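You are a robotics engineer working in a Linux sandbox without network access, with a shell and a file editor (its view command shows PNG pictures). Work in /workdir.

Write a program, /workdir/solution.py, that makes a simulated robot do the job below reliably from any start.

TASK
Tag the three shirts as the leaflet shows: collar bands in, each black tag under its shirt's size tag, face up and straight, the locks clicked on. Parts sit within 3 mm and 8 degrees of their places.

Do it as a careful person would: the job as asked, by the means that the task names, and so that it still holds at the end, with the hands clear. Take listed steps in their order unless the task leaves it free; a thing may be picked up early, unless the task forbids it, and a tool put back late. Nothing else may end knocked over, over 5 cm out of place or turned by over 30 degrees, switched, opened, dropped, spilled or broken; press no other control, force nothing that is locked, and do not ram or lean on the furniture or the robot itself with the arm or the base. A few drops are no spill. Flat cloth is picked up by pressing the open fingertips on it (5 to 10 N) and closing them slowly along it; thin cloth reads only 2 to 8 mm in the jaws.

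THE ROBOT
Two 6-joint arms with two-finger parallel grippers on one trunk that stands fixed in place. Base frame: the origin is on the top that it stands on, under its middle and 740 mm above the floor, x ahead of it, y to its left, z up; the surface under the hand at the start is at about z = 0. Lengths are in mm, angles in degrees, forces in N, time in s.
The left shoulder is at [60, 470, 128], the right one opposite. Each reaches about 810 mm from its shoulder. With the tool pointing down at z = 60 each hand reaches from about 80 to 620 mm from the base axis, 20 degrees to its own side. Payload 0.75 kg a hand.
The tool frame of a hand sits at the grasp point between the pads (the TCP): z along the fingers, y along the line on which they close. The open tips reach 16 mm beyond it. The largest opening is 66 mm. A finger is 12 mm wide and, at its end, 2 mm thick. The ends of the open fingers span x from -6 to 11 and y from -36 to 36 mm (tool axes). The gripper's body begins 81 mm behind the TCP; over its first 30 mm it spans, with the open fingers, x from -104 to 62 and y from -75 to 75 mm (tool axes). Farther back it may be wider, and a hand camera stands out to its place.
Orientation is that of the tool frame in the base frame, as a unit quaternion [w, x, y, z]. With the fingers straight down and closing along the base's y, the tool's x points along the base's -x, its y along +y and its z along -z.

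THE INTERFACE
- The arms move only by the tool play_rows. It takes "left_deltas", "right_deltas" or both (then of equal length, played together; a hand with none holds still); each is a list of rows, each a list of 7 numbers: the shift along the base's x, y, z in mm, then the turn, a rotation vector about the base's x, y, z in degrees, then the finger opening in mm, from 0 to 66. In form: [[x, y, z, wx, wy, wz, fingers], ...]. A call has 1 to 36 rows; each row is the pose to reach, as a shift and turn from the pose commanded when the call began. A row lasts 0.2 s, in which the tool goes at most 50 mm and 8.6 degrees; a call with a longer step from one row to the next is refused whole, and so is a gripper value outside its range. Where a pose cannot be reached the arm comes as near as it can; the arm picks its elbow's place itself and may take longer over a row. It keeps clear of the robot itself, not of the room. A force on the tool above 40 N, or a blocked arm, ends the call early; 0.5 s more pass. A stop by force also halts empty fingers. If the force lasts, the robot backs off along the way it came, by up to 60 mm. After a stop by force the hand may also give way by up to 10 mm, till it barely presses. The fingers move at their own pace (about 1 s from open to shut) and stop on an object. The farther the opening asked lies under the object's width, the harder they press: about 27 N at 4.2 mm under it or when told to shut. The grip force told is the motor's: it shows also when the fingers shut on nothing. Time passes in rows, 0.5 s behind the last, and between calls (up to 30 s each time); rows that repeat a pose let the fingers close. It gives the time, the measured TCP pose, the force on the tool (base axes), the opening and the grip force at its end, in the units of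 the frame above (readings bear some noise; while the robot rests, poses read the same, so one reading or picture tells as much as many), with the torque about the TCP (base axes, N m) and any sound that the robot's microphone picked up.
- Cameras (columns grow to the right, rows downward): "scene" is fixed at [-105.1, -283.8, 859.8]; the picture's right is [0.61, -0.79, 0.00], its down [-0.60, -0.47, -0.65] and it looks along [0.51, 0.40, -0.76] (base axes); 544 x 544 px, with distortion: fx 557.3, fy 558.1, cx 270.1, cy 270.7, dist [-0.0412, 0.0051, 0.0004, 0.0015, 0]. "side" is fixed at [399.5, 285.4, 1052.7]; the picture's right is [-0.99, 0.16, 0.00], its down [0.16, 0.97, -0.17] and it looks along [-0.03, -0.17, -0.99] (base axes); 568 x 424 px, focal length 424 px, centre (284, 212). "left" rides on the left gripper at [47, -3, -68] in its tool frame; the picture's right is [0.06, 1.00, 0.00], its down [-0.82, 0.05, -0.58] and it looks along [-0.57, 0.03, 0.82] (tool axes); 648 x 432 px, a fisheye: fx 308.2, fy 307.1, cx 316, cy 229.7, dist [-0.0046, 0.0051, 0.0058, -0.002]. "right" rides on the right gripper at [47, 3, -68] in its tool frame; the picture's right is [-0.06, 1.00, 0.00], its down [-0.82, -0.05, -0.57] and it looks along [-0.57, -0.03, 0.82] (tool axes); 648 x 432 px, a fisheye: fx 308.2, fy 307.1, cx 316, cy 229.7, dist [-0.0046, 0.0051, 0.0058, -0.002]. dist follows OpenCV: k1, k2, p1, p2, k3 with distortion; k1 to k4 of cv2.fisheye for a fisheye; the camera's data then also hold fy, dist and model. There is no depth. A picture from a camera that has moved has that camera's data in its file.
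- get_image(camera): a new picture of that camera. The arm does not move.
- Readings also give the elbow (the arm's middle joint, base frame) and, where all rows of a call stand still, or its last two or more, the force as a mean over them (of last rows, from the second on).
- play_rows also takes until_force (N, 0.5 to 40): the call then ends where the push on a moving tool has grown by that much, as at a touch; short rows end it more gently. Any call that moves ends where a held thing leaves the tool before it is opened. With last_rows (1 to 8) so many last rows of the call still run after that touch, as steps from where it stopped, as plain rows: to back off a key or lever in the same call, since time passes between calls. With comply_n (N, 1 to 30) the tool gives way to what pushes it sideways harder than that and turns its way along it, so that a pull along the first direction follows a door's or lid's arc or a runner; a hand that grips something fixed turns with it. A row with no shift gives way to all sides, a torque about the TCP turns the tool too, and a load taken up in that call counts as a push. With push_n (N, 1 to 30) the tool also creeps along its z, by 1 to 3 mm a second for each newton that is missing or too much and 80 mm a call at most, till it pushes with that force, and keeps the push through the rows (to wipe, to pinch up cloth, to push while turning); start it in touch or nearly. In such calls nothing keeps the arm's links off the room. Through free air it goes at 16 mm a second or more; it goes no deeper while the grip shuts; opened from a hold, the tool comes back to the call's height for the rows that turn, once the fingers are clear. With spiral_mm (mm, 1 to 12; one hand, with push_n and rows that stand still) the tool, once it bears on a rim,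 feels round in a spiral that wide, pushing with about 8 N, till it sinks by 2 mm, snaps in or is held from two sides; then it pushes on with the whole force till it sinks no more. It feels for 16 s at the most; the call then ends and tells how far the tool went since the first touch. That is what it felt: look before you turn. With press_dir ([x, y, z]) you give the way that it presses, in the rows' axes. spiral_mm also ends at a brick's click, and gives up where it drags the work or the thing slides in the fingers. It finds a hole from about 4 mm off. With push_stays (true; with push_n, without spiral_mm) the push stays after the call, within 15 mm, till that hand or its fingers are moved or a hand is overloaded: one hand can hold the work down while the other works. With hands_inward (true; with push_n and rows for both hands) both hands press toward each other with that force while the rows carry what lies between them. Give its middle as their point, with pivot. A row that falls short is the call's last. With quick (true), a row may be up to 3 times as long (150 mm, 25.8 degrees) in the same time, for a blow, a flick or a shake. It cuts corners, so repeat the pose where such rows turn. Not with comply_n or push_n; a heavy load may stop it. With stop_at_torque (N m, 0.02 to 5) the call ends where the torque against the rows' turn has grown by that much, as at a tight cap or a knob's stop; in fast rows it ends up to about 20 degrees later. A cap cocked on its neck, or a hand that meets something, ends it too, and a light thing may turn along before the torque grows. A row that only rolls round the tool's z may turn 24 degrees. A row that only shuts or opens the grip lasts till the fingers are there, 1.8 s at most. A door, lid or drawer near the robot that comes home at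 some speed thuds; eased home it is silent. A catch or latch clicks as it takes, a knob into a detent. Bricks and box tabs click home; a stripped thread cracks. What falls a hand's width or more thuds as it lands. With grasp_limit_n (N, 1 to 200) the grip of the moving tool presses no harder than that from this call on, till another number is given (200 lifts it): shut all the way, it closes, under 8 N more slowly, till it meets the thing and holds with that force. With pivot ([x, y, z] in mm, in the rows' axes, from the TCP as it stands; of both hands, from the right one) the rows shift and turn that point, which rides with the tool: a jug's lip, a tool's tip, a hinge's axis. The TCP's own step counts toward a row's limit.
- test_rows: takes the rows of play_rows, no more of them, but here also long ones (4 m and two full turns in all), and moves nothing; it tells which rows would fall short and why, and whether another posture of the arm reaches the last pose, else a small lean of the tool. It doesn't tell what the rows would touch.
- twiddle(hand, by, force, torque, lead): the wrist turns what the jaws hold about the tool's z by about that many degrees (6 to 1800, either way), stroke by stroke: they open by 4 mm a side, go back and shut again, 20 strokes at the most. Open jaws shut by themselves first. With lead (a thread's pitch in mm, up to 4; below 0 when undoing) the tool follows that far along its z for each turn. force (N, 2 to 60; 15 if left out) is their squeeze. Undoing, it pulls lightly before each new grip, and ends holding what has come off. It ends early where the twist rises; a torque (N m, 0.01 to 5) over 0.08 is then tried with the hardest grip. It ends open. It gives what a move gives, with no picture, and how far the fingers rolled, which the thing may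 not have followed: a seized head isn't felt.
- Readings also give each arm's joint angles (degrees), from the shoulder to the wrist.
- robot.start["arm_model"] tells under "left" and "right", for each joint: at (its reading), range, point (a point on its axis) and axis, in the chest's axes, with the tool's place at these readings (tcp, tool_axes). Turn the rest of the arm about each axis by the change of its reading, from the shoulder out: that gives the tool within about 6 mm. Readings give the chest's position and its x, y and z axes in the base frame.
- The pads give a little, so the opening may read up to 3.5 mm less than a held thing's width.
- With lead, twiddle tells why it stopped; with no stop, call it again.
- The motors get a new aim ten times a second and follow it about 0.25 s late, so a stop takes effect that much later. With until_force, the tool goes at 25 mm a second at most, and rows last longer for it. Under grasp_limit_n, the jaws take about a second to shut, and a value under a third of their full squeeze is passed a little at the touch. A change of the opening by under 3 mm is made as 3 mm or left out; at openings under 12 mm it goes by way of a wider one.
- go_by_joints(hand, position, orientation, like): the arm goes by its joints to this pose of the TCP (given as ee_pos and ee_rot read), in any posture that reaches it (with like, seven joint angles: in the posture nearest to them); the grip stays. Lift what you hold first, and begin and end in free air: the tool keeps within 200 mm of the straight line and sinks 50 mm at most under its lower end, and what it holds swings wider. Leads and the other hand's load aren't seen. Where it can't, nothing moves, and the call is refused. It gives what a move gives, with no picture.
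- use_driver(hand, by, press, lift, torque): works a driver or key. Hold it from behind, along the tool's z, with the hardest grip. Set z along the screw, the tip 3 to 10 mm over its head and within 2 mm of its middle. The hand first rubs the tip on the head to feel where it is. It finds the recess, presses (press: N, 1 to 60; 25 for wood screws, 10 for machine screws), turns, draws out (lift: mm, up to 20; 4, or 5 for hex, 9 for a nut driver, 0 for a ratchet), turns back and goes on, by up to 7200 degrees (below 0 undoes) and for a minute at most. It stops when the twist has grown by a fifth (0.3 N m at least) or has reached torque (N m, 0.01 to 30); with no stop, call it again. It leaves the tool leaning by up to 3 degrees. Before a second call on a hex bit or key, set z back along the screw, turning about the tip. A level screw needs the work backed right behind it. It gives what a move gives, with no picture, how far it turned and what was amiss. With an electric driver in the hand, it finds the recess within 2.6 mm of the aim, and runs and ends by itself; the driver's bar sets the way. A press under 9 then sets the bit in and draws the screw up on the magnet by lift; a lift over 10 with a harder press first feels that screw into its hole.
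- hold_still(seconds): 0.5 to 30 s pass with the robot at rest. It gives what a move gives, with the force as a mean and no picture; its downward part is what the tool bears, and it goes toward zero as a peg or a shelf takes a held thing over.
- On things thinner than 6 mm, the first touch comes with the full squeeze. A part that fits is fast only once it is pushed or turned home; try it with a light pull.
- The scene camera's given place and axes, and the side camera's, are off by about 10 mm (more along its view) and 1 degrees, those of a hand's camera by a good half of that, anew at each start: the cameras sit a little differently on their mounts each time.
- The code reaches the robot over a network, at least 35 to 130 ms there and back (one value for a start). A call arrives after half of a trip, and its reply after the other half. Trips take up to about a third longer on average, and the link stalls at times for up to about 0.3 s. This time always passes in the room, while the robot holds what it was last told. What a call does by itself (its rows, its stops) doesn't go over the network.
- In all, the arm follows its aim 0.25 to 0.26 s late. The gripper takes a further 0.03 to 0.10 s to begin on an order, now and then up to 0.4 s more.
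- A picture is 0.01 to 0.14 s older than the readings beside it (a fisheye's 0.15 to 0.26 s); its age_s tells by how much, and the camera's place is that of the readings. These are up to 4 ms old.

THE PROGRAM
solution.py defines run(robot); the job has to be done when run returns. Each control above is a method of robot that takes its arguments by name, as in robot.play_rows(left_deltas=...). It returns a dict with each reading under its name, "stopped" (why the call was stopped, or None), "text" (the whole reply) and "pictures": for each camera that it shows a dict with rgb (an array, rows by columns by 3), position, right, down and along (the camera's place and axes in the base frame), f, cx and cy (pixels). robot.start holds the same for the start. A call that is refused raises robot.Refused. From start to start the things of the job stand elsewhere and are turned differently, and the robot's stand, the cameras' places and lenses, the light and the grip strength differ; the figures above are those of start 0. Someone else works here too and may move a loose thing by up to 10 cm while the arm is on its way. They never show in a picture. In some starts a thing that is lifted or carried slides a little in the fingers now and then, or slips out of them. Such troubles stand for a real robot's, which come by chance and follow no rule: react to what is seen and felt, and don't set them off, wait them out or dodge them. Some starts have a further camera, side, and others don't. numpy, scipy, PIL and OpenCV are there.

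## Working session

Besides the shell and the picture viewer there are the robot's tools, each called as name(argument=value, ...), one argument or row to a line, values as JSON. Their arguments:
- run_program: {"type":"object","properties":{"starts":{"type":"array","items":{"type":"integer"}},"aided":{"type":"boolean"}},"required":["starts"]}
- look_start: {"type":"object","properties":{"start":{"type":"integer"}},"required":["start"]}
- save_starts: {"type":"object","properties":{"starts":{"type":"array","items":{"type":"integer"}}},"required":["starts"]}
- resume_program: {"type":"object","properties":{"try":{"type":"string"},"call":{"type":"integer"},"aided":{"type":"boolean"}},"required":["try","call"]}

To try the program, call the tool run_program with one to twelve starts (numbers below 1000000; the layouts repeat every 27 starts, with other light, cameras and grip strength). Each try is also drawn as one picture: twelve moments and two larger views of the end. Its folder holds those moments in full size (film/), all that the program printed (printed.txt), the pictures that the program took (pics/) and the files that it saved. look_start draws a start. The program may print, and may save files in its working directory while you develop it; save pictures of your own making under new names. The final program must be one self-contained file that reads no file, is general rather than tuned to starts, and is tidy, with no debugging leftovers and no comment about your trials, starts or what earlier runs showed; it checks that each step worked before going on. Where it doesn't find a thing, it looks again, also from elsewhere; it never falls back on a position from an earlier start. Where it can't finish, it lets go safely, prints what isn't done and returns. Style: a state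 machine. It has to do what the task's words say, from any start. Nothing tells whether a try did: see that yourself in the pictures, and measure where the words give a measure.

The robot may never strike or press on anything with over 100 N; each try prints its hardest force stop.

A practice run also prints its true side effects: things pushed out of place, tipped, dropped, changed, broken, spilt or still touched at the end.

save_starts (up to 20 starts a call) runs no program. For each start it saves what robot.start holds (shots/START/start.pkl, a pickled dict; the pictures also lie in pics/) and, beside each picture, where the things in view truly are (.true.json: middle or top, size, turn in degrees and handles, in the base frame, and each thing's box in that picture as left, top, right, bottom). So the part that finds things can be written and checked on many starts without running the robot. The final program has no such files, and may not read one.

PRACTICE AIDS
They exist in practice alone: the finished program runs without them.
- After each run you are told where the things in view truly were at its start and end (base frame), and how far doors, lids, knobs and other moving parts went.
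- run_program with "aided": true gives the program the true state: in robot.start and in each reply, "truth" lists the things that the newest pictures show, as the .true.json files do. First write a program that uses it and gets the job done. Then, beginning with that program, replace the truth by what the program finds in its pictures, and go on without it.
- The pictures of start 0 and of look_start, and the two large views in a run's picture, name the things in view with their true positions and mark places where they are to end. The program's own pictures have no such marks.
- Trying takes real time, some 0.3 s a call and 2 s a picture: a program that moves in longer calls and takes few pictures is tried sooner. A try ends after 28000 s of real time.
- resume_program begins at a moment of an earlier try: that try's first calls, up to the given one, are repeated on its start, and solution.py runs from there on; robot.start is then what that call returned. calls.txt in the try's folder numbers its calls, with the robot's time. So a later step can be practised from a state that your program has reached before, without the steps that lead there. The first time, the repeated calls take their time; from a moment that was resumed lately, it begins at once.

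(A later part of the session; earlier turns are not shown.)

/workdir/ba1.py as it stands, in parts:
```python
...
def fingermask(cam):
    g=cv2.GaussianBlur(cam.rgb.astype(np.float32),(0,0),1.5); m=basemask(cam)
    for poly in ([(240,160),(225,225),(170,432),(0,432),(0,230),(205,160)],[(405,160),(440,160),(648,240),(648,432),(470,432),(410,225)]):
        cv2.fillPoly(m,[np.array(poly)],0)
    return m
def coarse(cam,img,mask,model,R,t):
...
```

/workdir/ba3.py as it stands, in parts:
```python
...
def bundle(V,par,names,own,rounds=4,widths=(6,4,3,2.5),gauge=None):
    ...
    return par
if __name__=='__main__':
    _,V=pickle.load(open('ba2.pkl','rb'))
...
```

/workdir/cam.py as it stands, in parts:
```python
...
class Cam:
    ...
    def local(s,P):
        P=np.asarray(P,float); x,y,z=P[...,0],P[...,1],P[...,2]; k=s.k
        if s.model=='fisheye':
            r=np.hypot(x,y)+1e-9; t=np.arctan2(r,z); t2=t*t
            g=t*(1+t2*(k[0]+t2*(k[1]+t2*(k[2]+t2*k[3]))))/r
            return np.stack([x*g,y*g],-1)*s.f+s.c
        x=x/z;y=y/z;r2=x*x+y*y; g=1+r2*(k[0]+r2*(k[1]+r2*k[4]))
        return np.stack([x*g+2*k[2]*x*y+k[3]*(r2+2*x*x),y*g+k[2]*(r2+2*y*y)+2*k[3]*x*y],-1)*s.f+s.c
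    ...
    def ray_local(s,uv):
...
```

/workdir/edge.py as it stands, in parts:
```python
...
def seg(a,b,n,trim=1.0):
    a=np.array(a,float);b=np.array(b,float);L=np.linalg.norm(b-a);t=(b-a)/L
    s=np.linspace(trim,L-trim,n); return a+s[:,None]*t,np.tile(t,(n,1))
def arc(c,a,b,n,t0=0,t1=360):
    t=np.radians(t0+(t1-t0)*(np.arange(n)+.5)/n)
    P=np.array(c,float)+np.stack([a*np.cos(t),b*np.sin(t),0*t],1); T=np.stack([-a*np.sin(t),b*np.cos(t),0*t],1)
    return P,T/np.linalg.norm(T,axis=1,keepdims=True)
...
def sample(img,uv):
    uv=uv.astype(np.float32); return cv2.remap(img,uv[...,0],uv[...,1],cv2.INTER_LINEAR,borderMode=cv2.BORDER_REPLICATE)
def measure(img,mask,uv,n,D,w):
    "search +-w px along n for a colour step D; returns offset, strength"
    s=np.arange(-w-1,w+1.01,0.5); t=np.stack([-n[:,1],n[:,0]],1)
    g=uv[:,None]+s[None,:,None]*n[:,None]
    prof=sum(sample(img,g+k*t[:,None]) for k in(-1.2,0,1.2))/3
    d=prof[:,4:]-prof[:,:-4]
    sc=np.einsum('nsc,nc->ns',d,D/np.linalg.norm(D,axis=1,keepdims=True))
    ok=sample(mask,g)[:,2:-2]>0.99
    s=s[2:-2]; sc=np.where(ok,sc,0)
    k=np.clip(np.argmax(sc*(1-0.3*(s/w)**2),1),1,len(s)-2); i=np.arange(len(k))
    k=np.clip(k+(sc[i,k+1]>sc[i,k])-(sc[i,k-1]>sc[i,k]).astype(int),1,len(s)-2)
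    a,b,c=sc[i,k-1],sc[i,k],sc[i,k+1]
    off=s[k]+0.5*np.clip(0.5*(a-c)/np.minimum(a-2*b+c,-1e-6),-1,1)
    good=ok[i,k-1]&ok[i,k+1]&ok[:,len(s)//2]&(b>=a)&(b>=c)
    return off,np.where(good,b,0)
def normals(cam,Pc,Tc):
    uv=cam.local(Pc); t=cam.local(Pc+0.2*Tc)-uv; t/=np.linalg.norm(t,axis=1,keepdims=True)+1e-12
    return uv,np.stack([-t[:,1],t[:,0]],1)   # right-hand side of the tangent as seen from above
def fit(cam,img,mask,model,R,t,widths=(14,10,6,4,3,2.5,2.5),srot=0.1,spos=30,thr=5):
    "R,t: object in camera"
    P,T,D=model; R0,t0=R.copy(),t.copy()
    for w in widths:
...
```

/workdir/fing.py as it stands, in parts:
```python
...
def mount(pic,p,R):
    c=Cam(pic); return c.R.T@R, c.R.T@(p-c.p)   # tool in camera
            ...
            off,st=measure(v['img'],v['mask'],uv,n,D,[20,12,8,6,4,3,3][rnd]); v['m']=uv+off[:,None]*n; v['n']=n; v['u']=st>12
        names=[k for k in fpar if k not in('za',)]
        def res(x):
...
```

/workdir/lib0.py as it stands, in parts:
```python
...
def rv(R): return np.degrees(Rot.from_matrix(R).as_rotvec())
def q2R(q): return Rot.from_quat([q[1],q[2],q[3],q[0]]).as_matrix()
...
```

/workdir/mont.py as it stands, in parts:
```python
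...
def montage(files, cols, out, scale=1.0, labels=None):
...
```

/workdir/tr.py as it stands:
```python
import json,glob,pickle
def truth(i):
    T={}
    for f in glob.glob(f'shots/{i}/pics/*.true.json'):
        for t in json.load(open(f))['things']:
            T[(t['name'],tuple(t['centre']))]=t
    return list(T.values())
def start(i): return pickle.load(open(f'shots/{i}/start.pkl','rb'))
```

```bash
cd /workdir; cat > t.py <<'E'
from fing import *
s=start(6)
for a,pts in (('left',[[(220,155),(424,168)],[(222,182),(417,194)]]),('right',[[(233,205),(423,196)],[(238,229),(419,220)]])):
    c=Cam(s['pictures'][a]); R,t=mount(s['pictures'][a],np.array(s[a+'_ee_pos']),q2R(s[a+'_ee_rot']))
    for p,q in pts:
        d1=R.T@c.ray_local(p); d2=R.T@c.ray_local(q); k=np.linalg.lstsq(np.c_[-d1,d2],[0,66,0],rcond=None)[0]
        print(a,d1*k[0]-R.T@t,d2*k[1]-R.T@t)
E
python3 t.py
sed -i "s/^fpar=.*/fpar=dict(xa=10,za=16,ya=0,xb=-2,zb=16,yb=0,cx=-15,cy=4,ex=10,ey=2,dx=15,dy=13)/; s/if k not in('za',)\]/if k not in(('za',) if rnd>3 else ('za','zb','ya','yb','ex'))]/" fing.py; time python3 fing.py | tail -n +7 | cut -c1-200
```

```text
left [ 13.1  -32.17  20.75] [12.76 33.83 20.61]
left [  3.27 -32.37  20.99] [ 2.84 33.63 20.77]
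right [ -4.26 -28.6   21.85] [-4.32 37.4  21.82]
right [-14.43 -28.82  21.79] [-14.34  37.18  21.85]
{'xa': -7.69, 'za': 16.0, 'ya': 0.0, 'xb': -0.68, 'zb': 16.0, 'yb': 0.0, 'cx': -16.82, 'cy': 4.56, 'ex': 10.0, 'ey': 0.9, 'dx': 14.75, 'dy': 13.92} 0.2743468459442854
{'xa': 15.2, 'za': 16.0, 'ya': 0.0, 'xb': 0.73, 'zb': 16.0, 'yb': 0.0, 'cx': -14.84, 'cy': 4.2, 'ex': 10.0, 'ey': 0.34, 'dx': 15.34, 'dy': 11.8} 0.19399671641373284
{'xa': 12.42, 'za': 16.0, 'ya': 0.0, 'xb': 0.08, 'zb': 16.0, 'yb': 0.0, 'cx': -16.28, 'cy': 4.49, 'ex': 10.0, 'ey': 1.9, 'dx': 15.32, 'dy': 13.15} 0.11532460388539478
{'xa': 14.39, 'za': 16.0, 'ya': 0.0, 'xb': 0.06, 'zb': 16.0, 'yb': 0.0, 'cx': -16.4, 'cy': 4.51, 'ex': 10.0, 'ey': 1.89, 'dx': 15.17, 'dy': 13.22} 0.08893603729907416
{'xa': 10.66, 'za': 16.0, 'ya': 0.06, 'xb': -0.35, 'zb': 15.65, 'yb': -0.13, 'cx': -17.14, 'cy': 4.58, 'ex': 9.4, 'ey': 1.77, 'dx': 14.53, 'dy': 13.22} 0.07443768317046928
{'xa': 6.73, 'za': 16.0, 'ya': 0.11, 'xb': 0.01, 'zb': 17.52, 'yb': -0.24, 'cx': -17.51, 'cy': 4.69, 'ex': 9.6, 'ey': 2.17, 'dx': 14.73, 'dy': 13.61} 0.07718688312014409
{'xa': 8.39, 'za': 16.0, 'ya': 0.15, 'xb': -0.25, 'zb': 16.57, 'yb': -0.15, 'cx': -17.35, 'cy': 4.64, 'ex': 9.54, 'ey': 2.0, 'dx': 14.66, 'dy': 13.45} 0.07058131057964465
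[ 0.22 -0.   -0.03  0.01 -0.27  0.01] [0.57 0.57 0.56 4.69 3.3  6.53] [ 1.56  1.52  1.66 14.43  9.58 16.4 ]
[0.85 0.92 0.95 1.   0.95 0.94 1.   1.   0.77 0.97 0.88 0.93 0.9  0.98 0.96 0.91 0.9  0.94 0.83 0.97 0.64 0.82 0.9  0.96 0.91 0.99 0.94 0.95 0.74 0.94 0.9  0.93 0.96
 0.91 0.92 0.88 0.91 0.9  0.92 0.96 0.96 0.96 0.88 0.98 0.88 0.9  0.83 0.97 0.81 0.86 0.96 0.94 0.88 0.96 0.97 0.97 0.8  0.92 0.94 0.89 0.97 0.93 0.92 0.93 0.85 0.93
 0.89 0.92 0.92 0.97 0.95 0.99 0.76 0.97 0.81 0.85 0.78 0.96 0.96 0.84 0.93 0.88 0.79 0.93 0.9  0.99 0.91 0.88]
[ 0.   -0.01  0.    0.    0.    0.    0.   -0.    0.    0.01  0.03  0.04  0.    0.    0.   -0.01 -0.02 -0.01 -0.01 -0.02 -0.   -0.02  0.    0.    0.    0.01  0.    0.02
  0.    0.    0.    0.    0.    0.    0.    0.    0.01 -0.   -0.   -0.01 -0.01 -0.04 -0.02 -0.02 -0.04 -0.01 -0.02 -0.03 -0.   -0.    0.    0.   -0.    0.   -0.   -0.
  0.    0.   -0.01  0.   -0.   -0.02  0.   -0.02  0.02  0.05  0.04  0.01  0.03  0.02  0.02  0.02 -0.09 -0.02 -0.02 -0.01 -0.02 -0.04 -0.01 -0.01 -0.02 -0.01 -0.01 -0.02
 -0.02 -0.02 -0.03 -0.01 -0.01  0.   -0.01  0.01  0.01  0.01  0.03  0.02]
[-0.07 -0.02  0.1   0.1  -0.23 -0.15  0.02  0.12] [-0.04  0.05  0.1   0.15  0.02  0.01 -0.16 -0.18]
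real	0m28.289s
user	0m29.849s
sys	0m2.471s
```

```bash
cd /workdir; cat > t.py <<'E'
from ba3 import *
L=pickle.load(open('runs/007_start0/log.pkl','rb'))
P=[e for e in L if e['kind']=='pic' and e['tag']=='tag']
def g(e):
    im=e['r']['pictures'][e['cam']]['rgb'][...,::-1].astype(float); return np.clip(255*(im/np.percentile(im,98))**0.7,0,255).astype(np.uint8)
montage([cv2.rotate(g(P[i]),cv2.ROTATE_180) for i in (0,2,3,5,9,10)],3,'v/a.png')
E
python3 t.py
```

```text
(no output)
```

View /workdir/v/a.png

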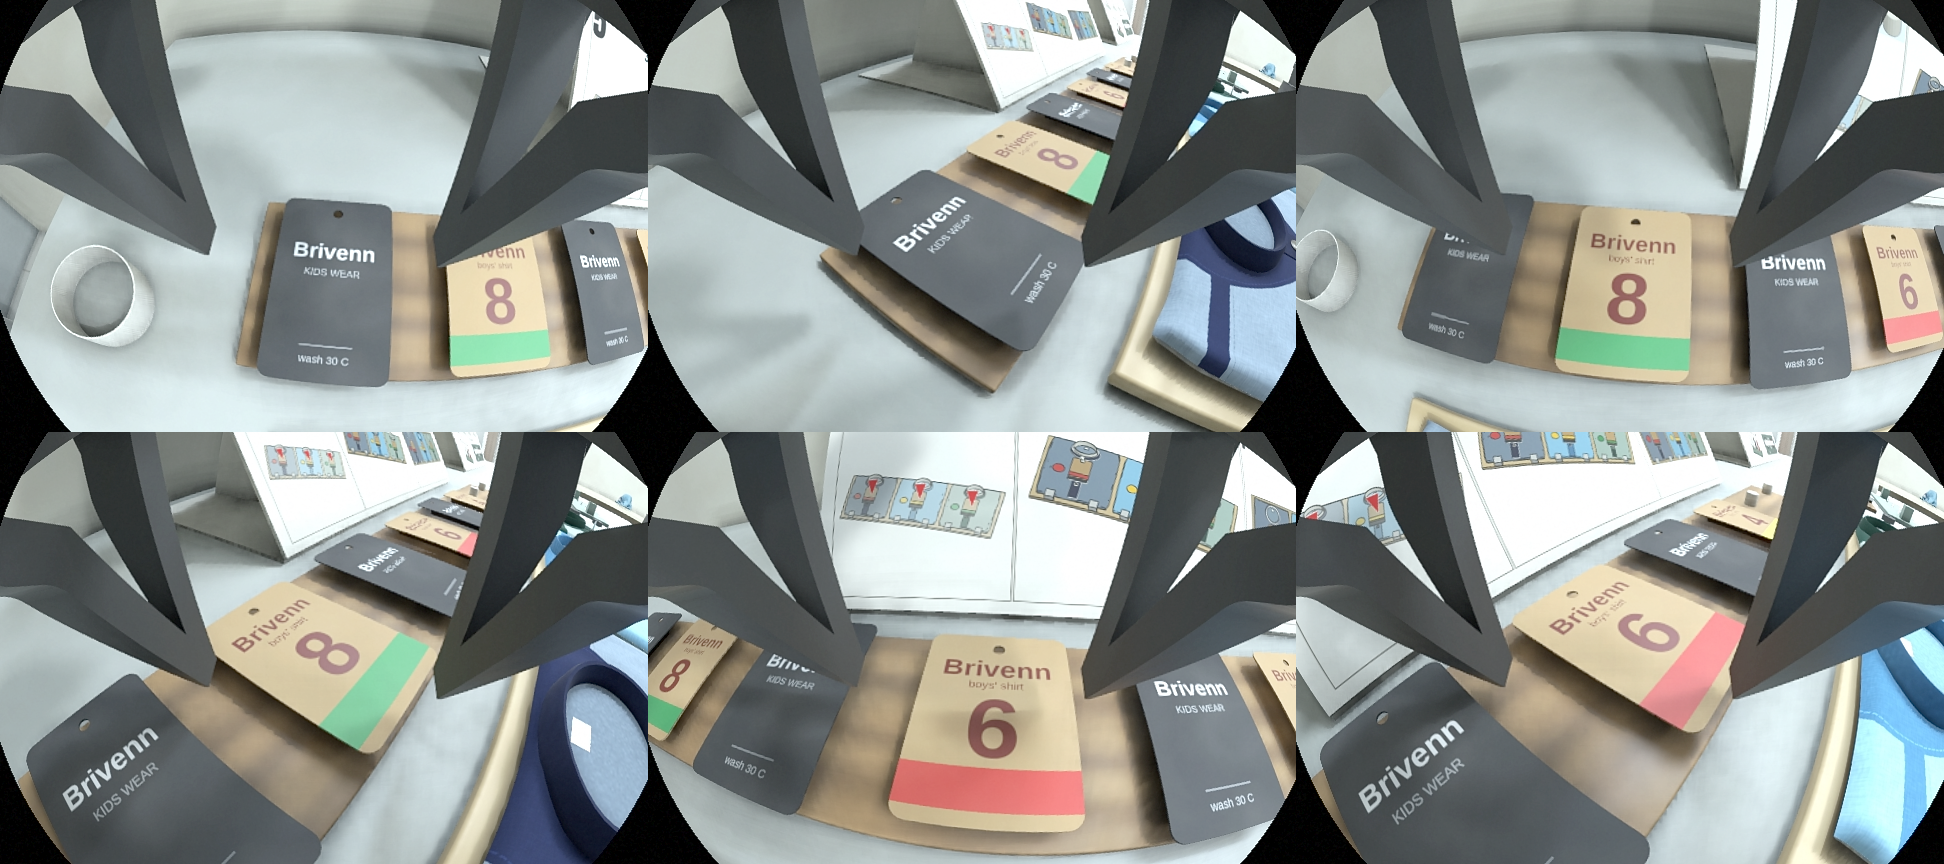

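```bash
cd /workdir; cat > tagba.py <<'E'
from ba3 import *
import edge
tpar=dict(w=27.5,top=7,L=82,rc=5,hr=2.5,s0=4,s1=18)
STR={82:(60,170,90),78:(220,70,70),74:(235,190,40)}; KR=np.array([190,155,105.])
def tagm(p,L):
    w,top,rc=p['w'],p['top%d'%L],p['rc']; bot=top-p['L%d'%L]; parts=[]
    D=np.array([1,1,1.]) if L==90 else -np.array([1,.9,.6])
    for a,b,n in(((bot+rc,-w,0),(top-rc,-w,0),20),((top,-w+rc,0),(top,w-rc,0),12),((top-rc,w,0),(bot+rc,w,0),20),((bot,w-rc,0),(bot,-w+rc,0),12)): parts.append((seg(a,b,n),D))
    for c,t in(((top-rc,-w+rc,0),-90),((top-rc,w-rc,0),0),((bot+rc,w-rc,0),90),((bot+rc,-w+rc,0),180)): parts.append((arc(c,rc,rc,3,t,t+90),D))
    parts.append((arc((0,0,0),p['hr'],p['hr'],12),-D))
    if L!=90:
        d=KR-STR[L]; parts+=[(seg((bot+p['s1'],-w,0),(bot+p['s1'],w,0),14,2),d),(seg((bot+p['s0'],w,0),(bot+p['s0'],-w,0),14,3),d)]
    return np.vstack([a[0] for a,_ in parts]),np.vstack([a[1] for a,_ in parts]),np.vstack([np.tile(d,(len(a[0]),1)) for a,d in parts])
if __name__=='__main__':
    for L in(90,82,78): tpar['top%d'%L]=7; tpar['L%d'%L]=L
    LG=pickle.load(open('runs/007_start0/log.pkl','rb')); P=[e for e in LG if e['kind']=='pic' and e['tag']=='tag']
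    V=[]
    for i,(L,x,y) in {0:(90,505,344),1:(90,505,344),3:(82,503,262),4:(82,503,262),6:(90,502,180),7:(90,502,180),9:(78,502,98)}.items():
        e=P[i]; c=Cam(e['r']['pictures'][e['cam']]); img=c.rgb.astype(np.float32); mask=fingermask(c)
        R=c.R.T; t=c.R.T@(np.array([x+L/2-7,y,14.5])-c.p); m=tagm(tpar,L)
        R,t=coarse(c,img,mask,m,R,t); R,t,inf=fit(c,img,mask,m,R,t,widths=(16,14,10,8,6,4,3,2.5),srot=.05)
        V.append(dict(e=e,c=c,img=img,mask=mask,R=R,t=t,inf=inf,y=L))
    tpar=bundle(V,tpar,['rc','hr','s0','s1','top90','top82','top78','L90','L82','L78'],tagm,5)
    ims=[]
    for v in V:
        print(v['inf']['inl'].sum(),v['inf']['use'].sum(),rv(v['R'].T@v['c'].R.T),v['c'].R@v['t']+v['c'].p)
        if v in (V[0],V[2],V[6],V[5]):
            X,Y=np.meshgrid(np.arange(15,-95,-.2),np.arange(35,-35,-.2),indexing='ij'); uv=v['c'].local(np.stack([X,Y,0*X],-1)@v['R'].T+v['t']).astype(np.float32)
            im=cv2.remap(v['c'].rgb,uv[...,0],uv[...,1],cv2.INTER_CUBIC)[...,::-1].copy()
            for p in tagm(tpar,v['y'])[0]: cv2.circle(im,(int((35-p[1])*5),int((15-p[0])*5)),1,(0,0,255),-1)
            for k in range(-90,15,10): cv2.putText(im,'-%d'%-k,(0,(15-k)*5+4),0,.35,(0,255,255))
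            ims.append(im)
    montage(ims,4,'v/a.png')
E
python3 tagba.py
```

```text
{'w': 27.5, 'top': 7.0, 'L': 82.0, 'rc': 5.57, 'hr': 2.22, 's0': 5.05, 's1': 19.05, 'top90': 9.07, 'L90': 90.66, 'top82': 6.78, 'L82': 81.12, 'top78': 7.61, 'L78': 77.82} 0.11918834747414897
43 46 [1.32 1.74 2.18] [536.91 353.42  20.72]
69 77 [ 0.96 -1.22  2.83] [533.2  342.85  22.04]Traceback (most recent call last):
  File "/workdir/tagba.py", line 27, in <module>
    if v in (V[0],V[2],V[6],V[5]):
       ^^^^^^^^^^^^^^^^^^^^^^^^^^
ValueError: The truth value of an array with more than one element is ambiguous. Use a.any() or a.all()
```

View /workdir/v/a.png

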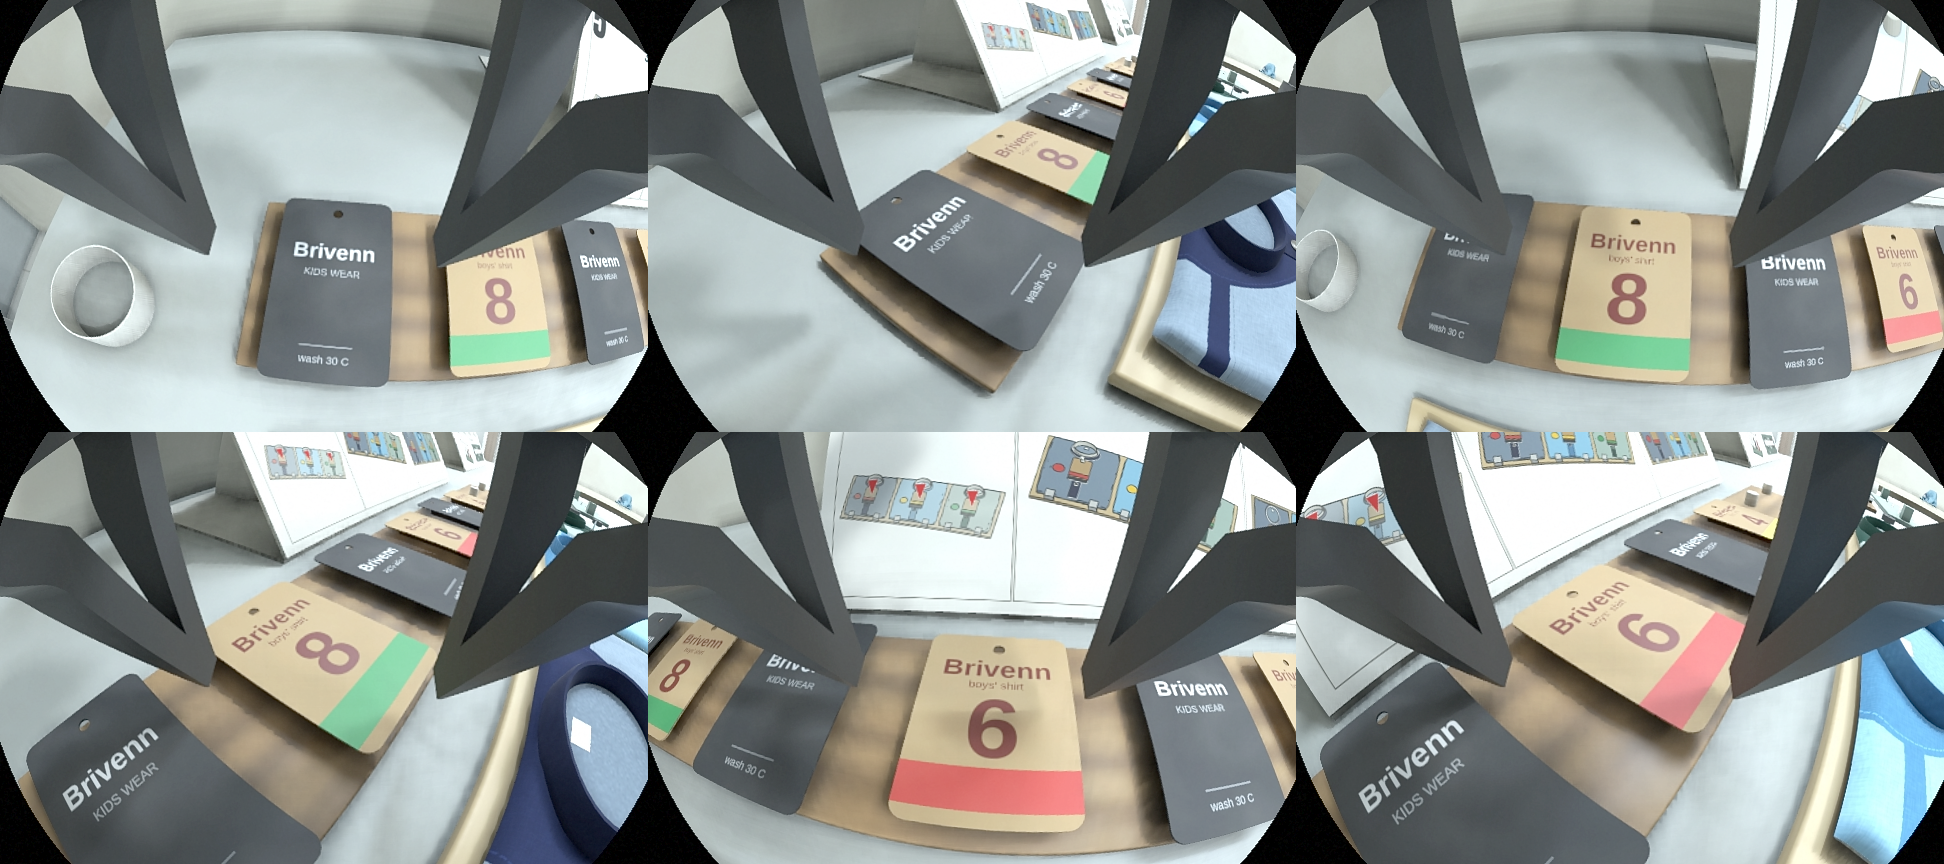

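```bash
cd /workdir; python3 - <<'E'
s=open('edge.py').read()
a=s.index('def measure'); b=s.index('def normals')
s=s[:a]+'''def measure(img,mask,uv,n,D,w):
    "search +-w px along n for a colour step D (0: where the inner colour ends); returns offset, strength"
    s=np.arange(-w-4,w+4.01,0.5); t=np.stack([-n[:,1],n[:,0]],1)
    g=uv[:,None]+s[None,:,None]*n[:,None]
    prof=sum(sample(img,g+k*t[:,None]) for k in(-1.2,0,1.2))/3
    ok=sample(mask,g)>0.99; ok=ok[:,4:-12]&ok[:,12:-4]
    d=prof[:,10:-6]-prof[:,6:-10]; s=s[8:-8]
    nd=np.linalg.norm(D,axis=1,keepdims=True); sil=nd[:,0]==0
    sc=np.einsum('nsc,nc->ns',d,D/np.maximum(nd,1e-9)); rank=sc.copy()
    if sil.any():
        inner=np.median(prof[sil,:4].reshape(-1,3),0); dist=np.linalg.norm(prof[sil]-inner,axis=2)
        sc[sil]=np.linalg.norm(d[sil],axis=2); lim=0.25*np.linalg.norm(inner)+8
        rank[sil]=np.sqrt(sc[sil]*20)/(1+((dist[:,1:-15]+dist[:,3:-13])/2/lim)**4)
    sc=np.where(ok,sc,0); rank=np.where(ok,rank,0)
    k=np.clip(np.argmax(rank*(1-0.3*(s/w)**2),1),1,len(s)-2); i=np.arange(len(k))
    for _ in range(2): k=np.clip(k+(sc[i,k+1]>sc[i,k])-(sc[i,k-1]>sc[i,k]).astype(int),1,len(s)-2)
    a,b,c=sc[i,k-1],sc[i,k],sc[i,k+1]
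    off=s[k]+0.5*np.clip(0.5*(a-c)/np.minimum(a-2*b+c,-1e-6),-1,1)
    good=ok[i,k-1]&ok[i,k+1]&ok[:,len(s)//2]&(b>=a)&(b>=c)
    return off,np.where(good,b,0)
'''+s[b:]
open('edge.py','w').write(s)
s=open('tagba.py').read()
s=s.replace("D=np.array([1,1,1.]) if L==90 else -np.array([1,.9,.6])","D=np.zeros(3) if 0 else np.array([1,1,1.]) if L==90 else -np.array([1,.9,.6])\n    if SIL: D=np.zeros(3)")
s=s.replace("parts.append((arc((0,0,0),p['hr'],p['hr'],12),-D))","P,T=arc((0,0,0),p['hr'],p['hr'],12); parts.append(((P,-T),D))")
s=s.replace("def tagm","SIL=True\ndef tagm").replace("R,t=coarse(c,img,mask,m,R,t);","SIL=False; R,t=coarse(c,img,mask,tagm(tpar,L),R,t); SIL=True;")
s=s.replace("if v in (V[0],V[2],V[6],V[5]):","if any(v is V[i] for i in (1,2,6,5,3)):").replace("montage(ims,4","montage(ims,5").replace("widths=(16,14,10,8,6,4,3,2.5)","widths=(20,20,16,14,10,8,6,4,3,2.5)")
open('tagba.py','w').write(s)
E
python3 tagba.py
```

```text
{'w': 27.5, 'top': 7.0, 'L': 82.0, 'rc': 5.42, 'hr': 2.13, 's0': 5.04, 's1': 19.03, 'top90': 8.33, 'L90': 90.02, 'top82': 7.82, 'L82': 81.97, 'top78': 7.79, 'L78': 77.97} 0.10436653853342487
33 38 [ 3.   -0.4   3.29] [537.09 353.21  21.77]
81 82 [0.52 0.88 2.16] [533.83 342.72  21.79]
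113 116 [0.28 0.89 1.84] [530.71 260.63  22.22]
105 106 [0.69 0.81 2.24] [528.3  259.81  21.35]
88 88 [0.51 0.85 1.78] [532.33 177.47  21.78]
78 78 [0.64 0.78 2.21] [529.53 177.12  21.68]
108 108 [0.9  0.74 2.22] [524.18  94.89  21.01]
```

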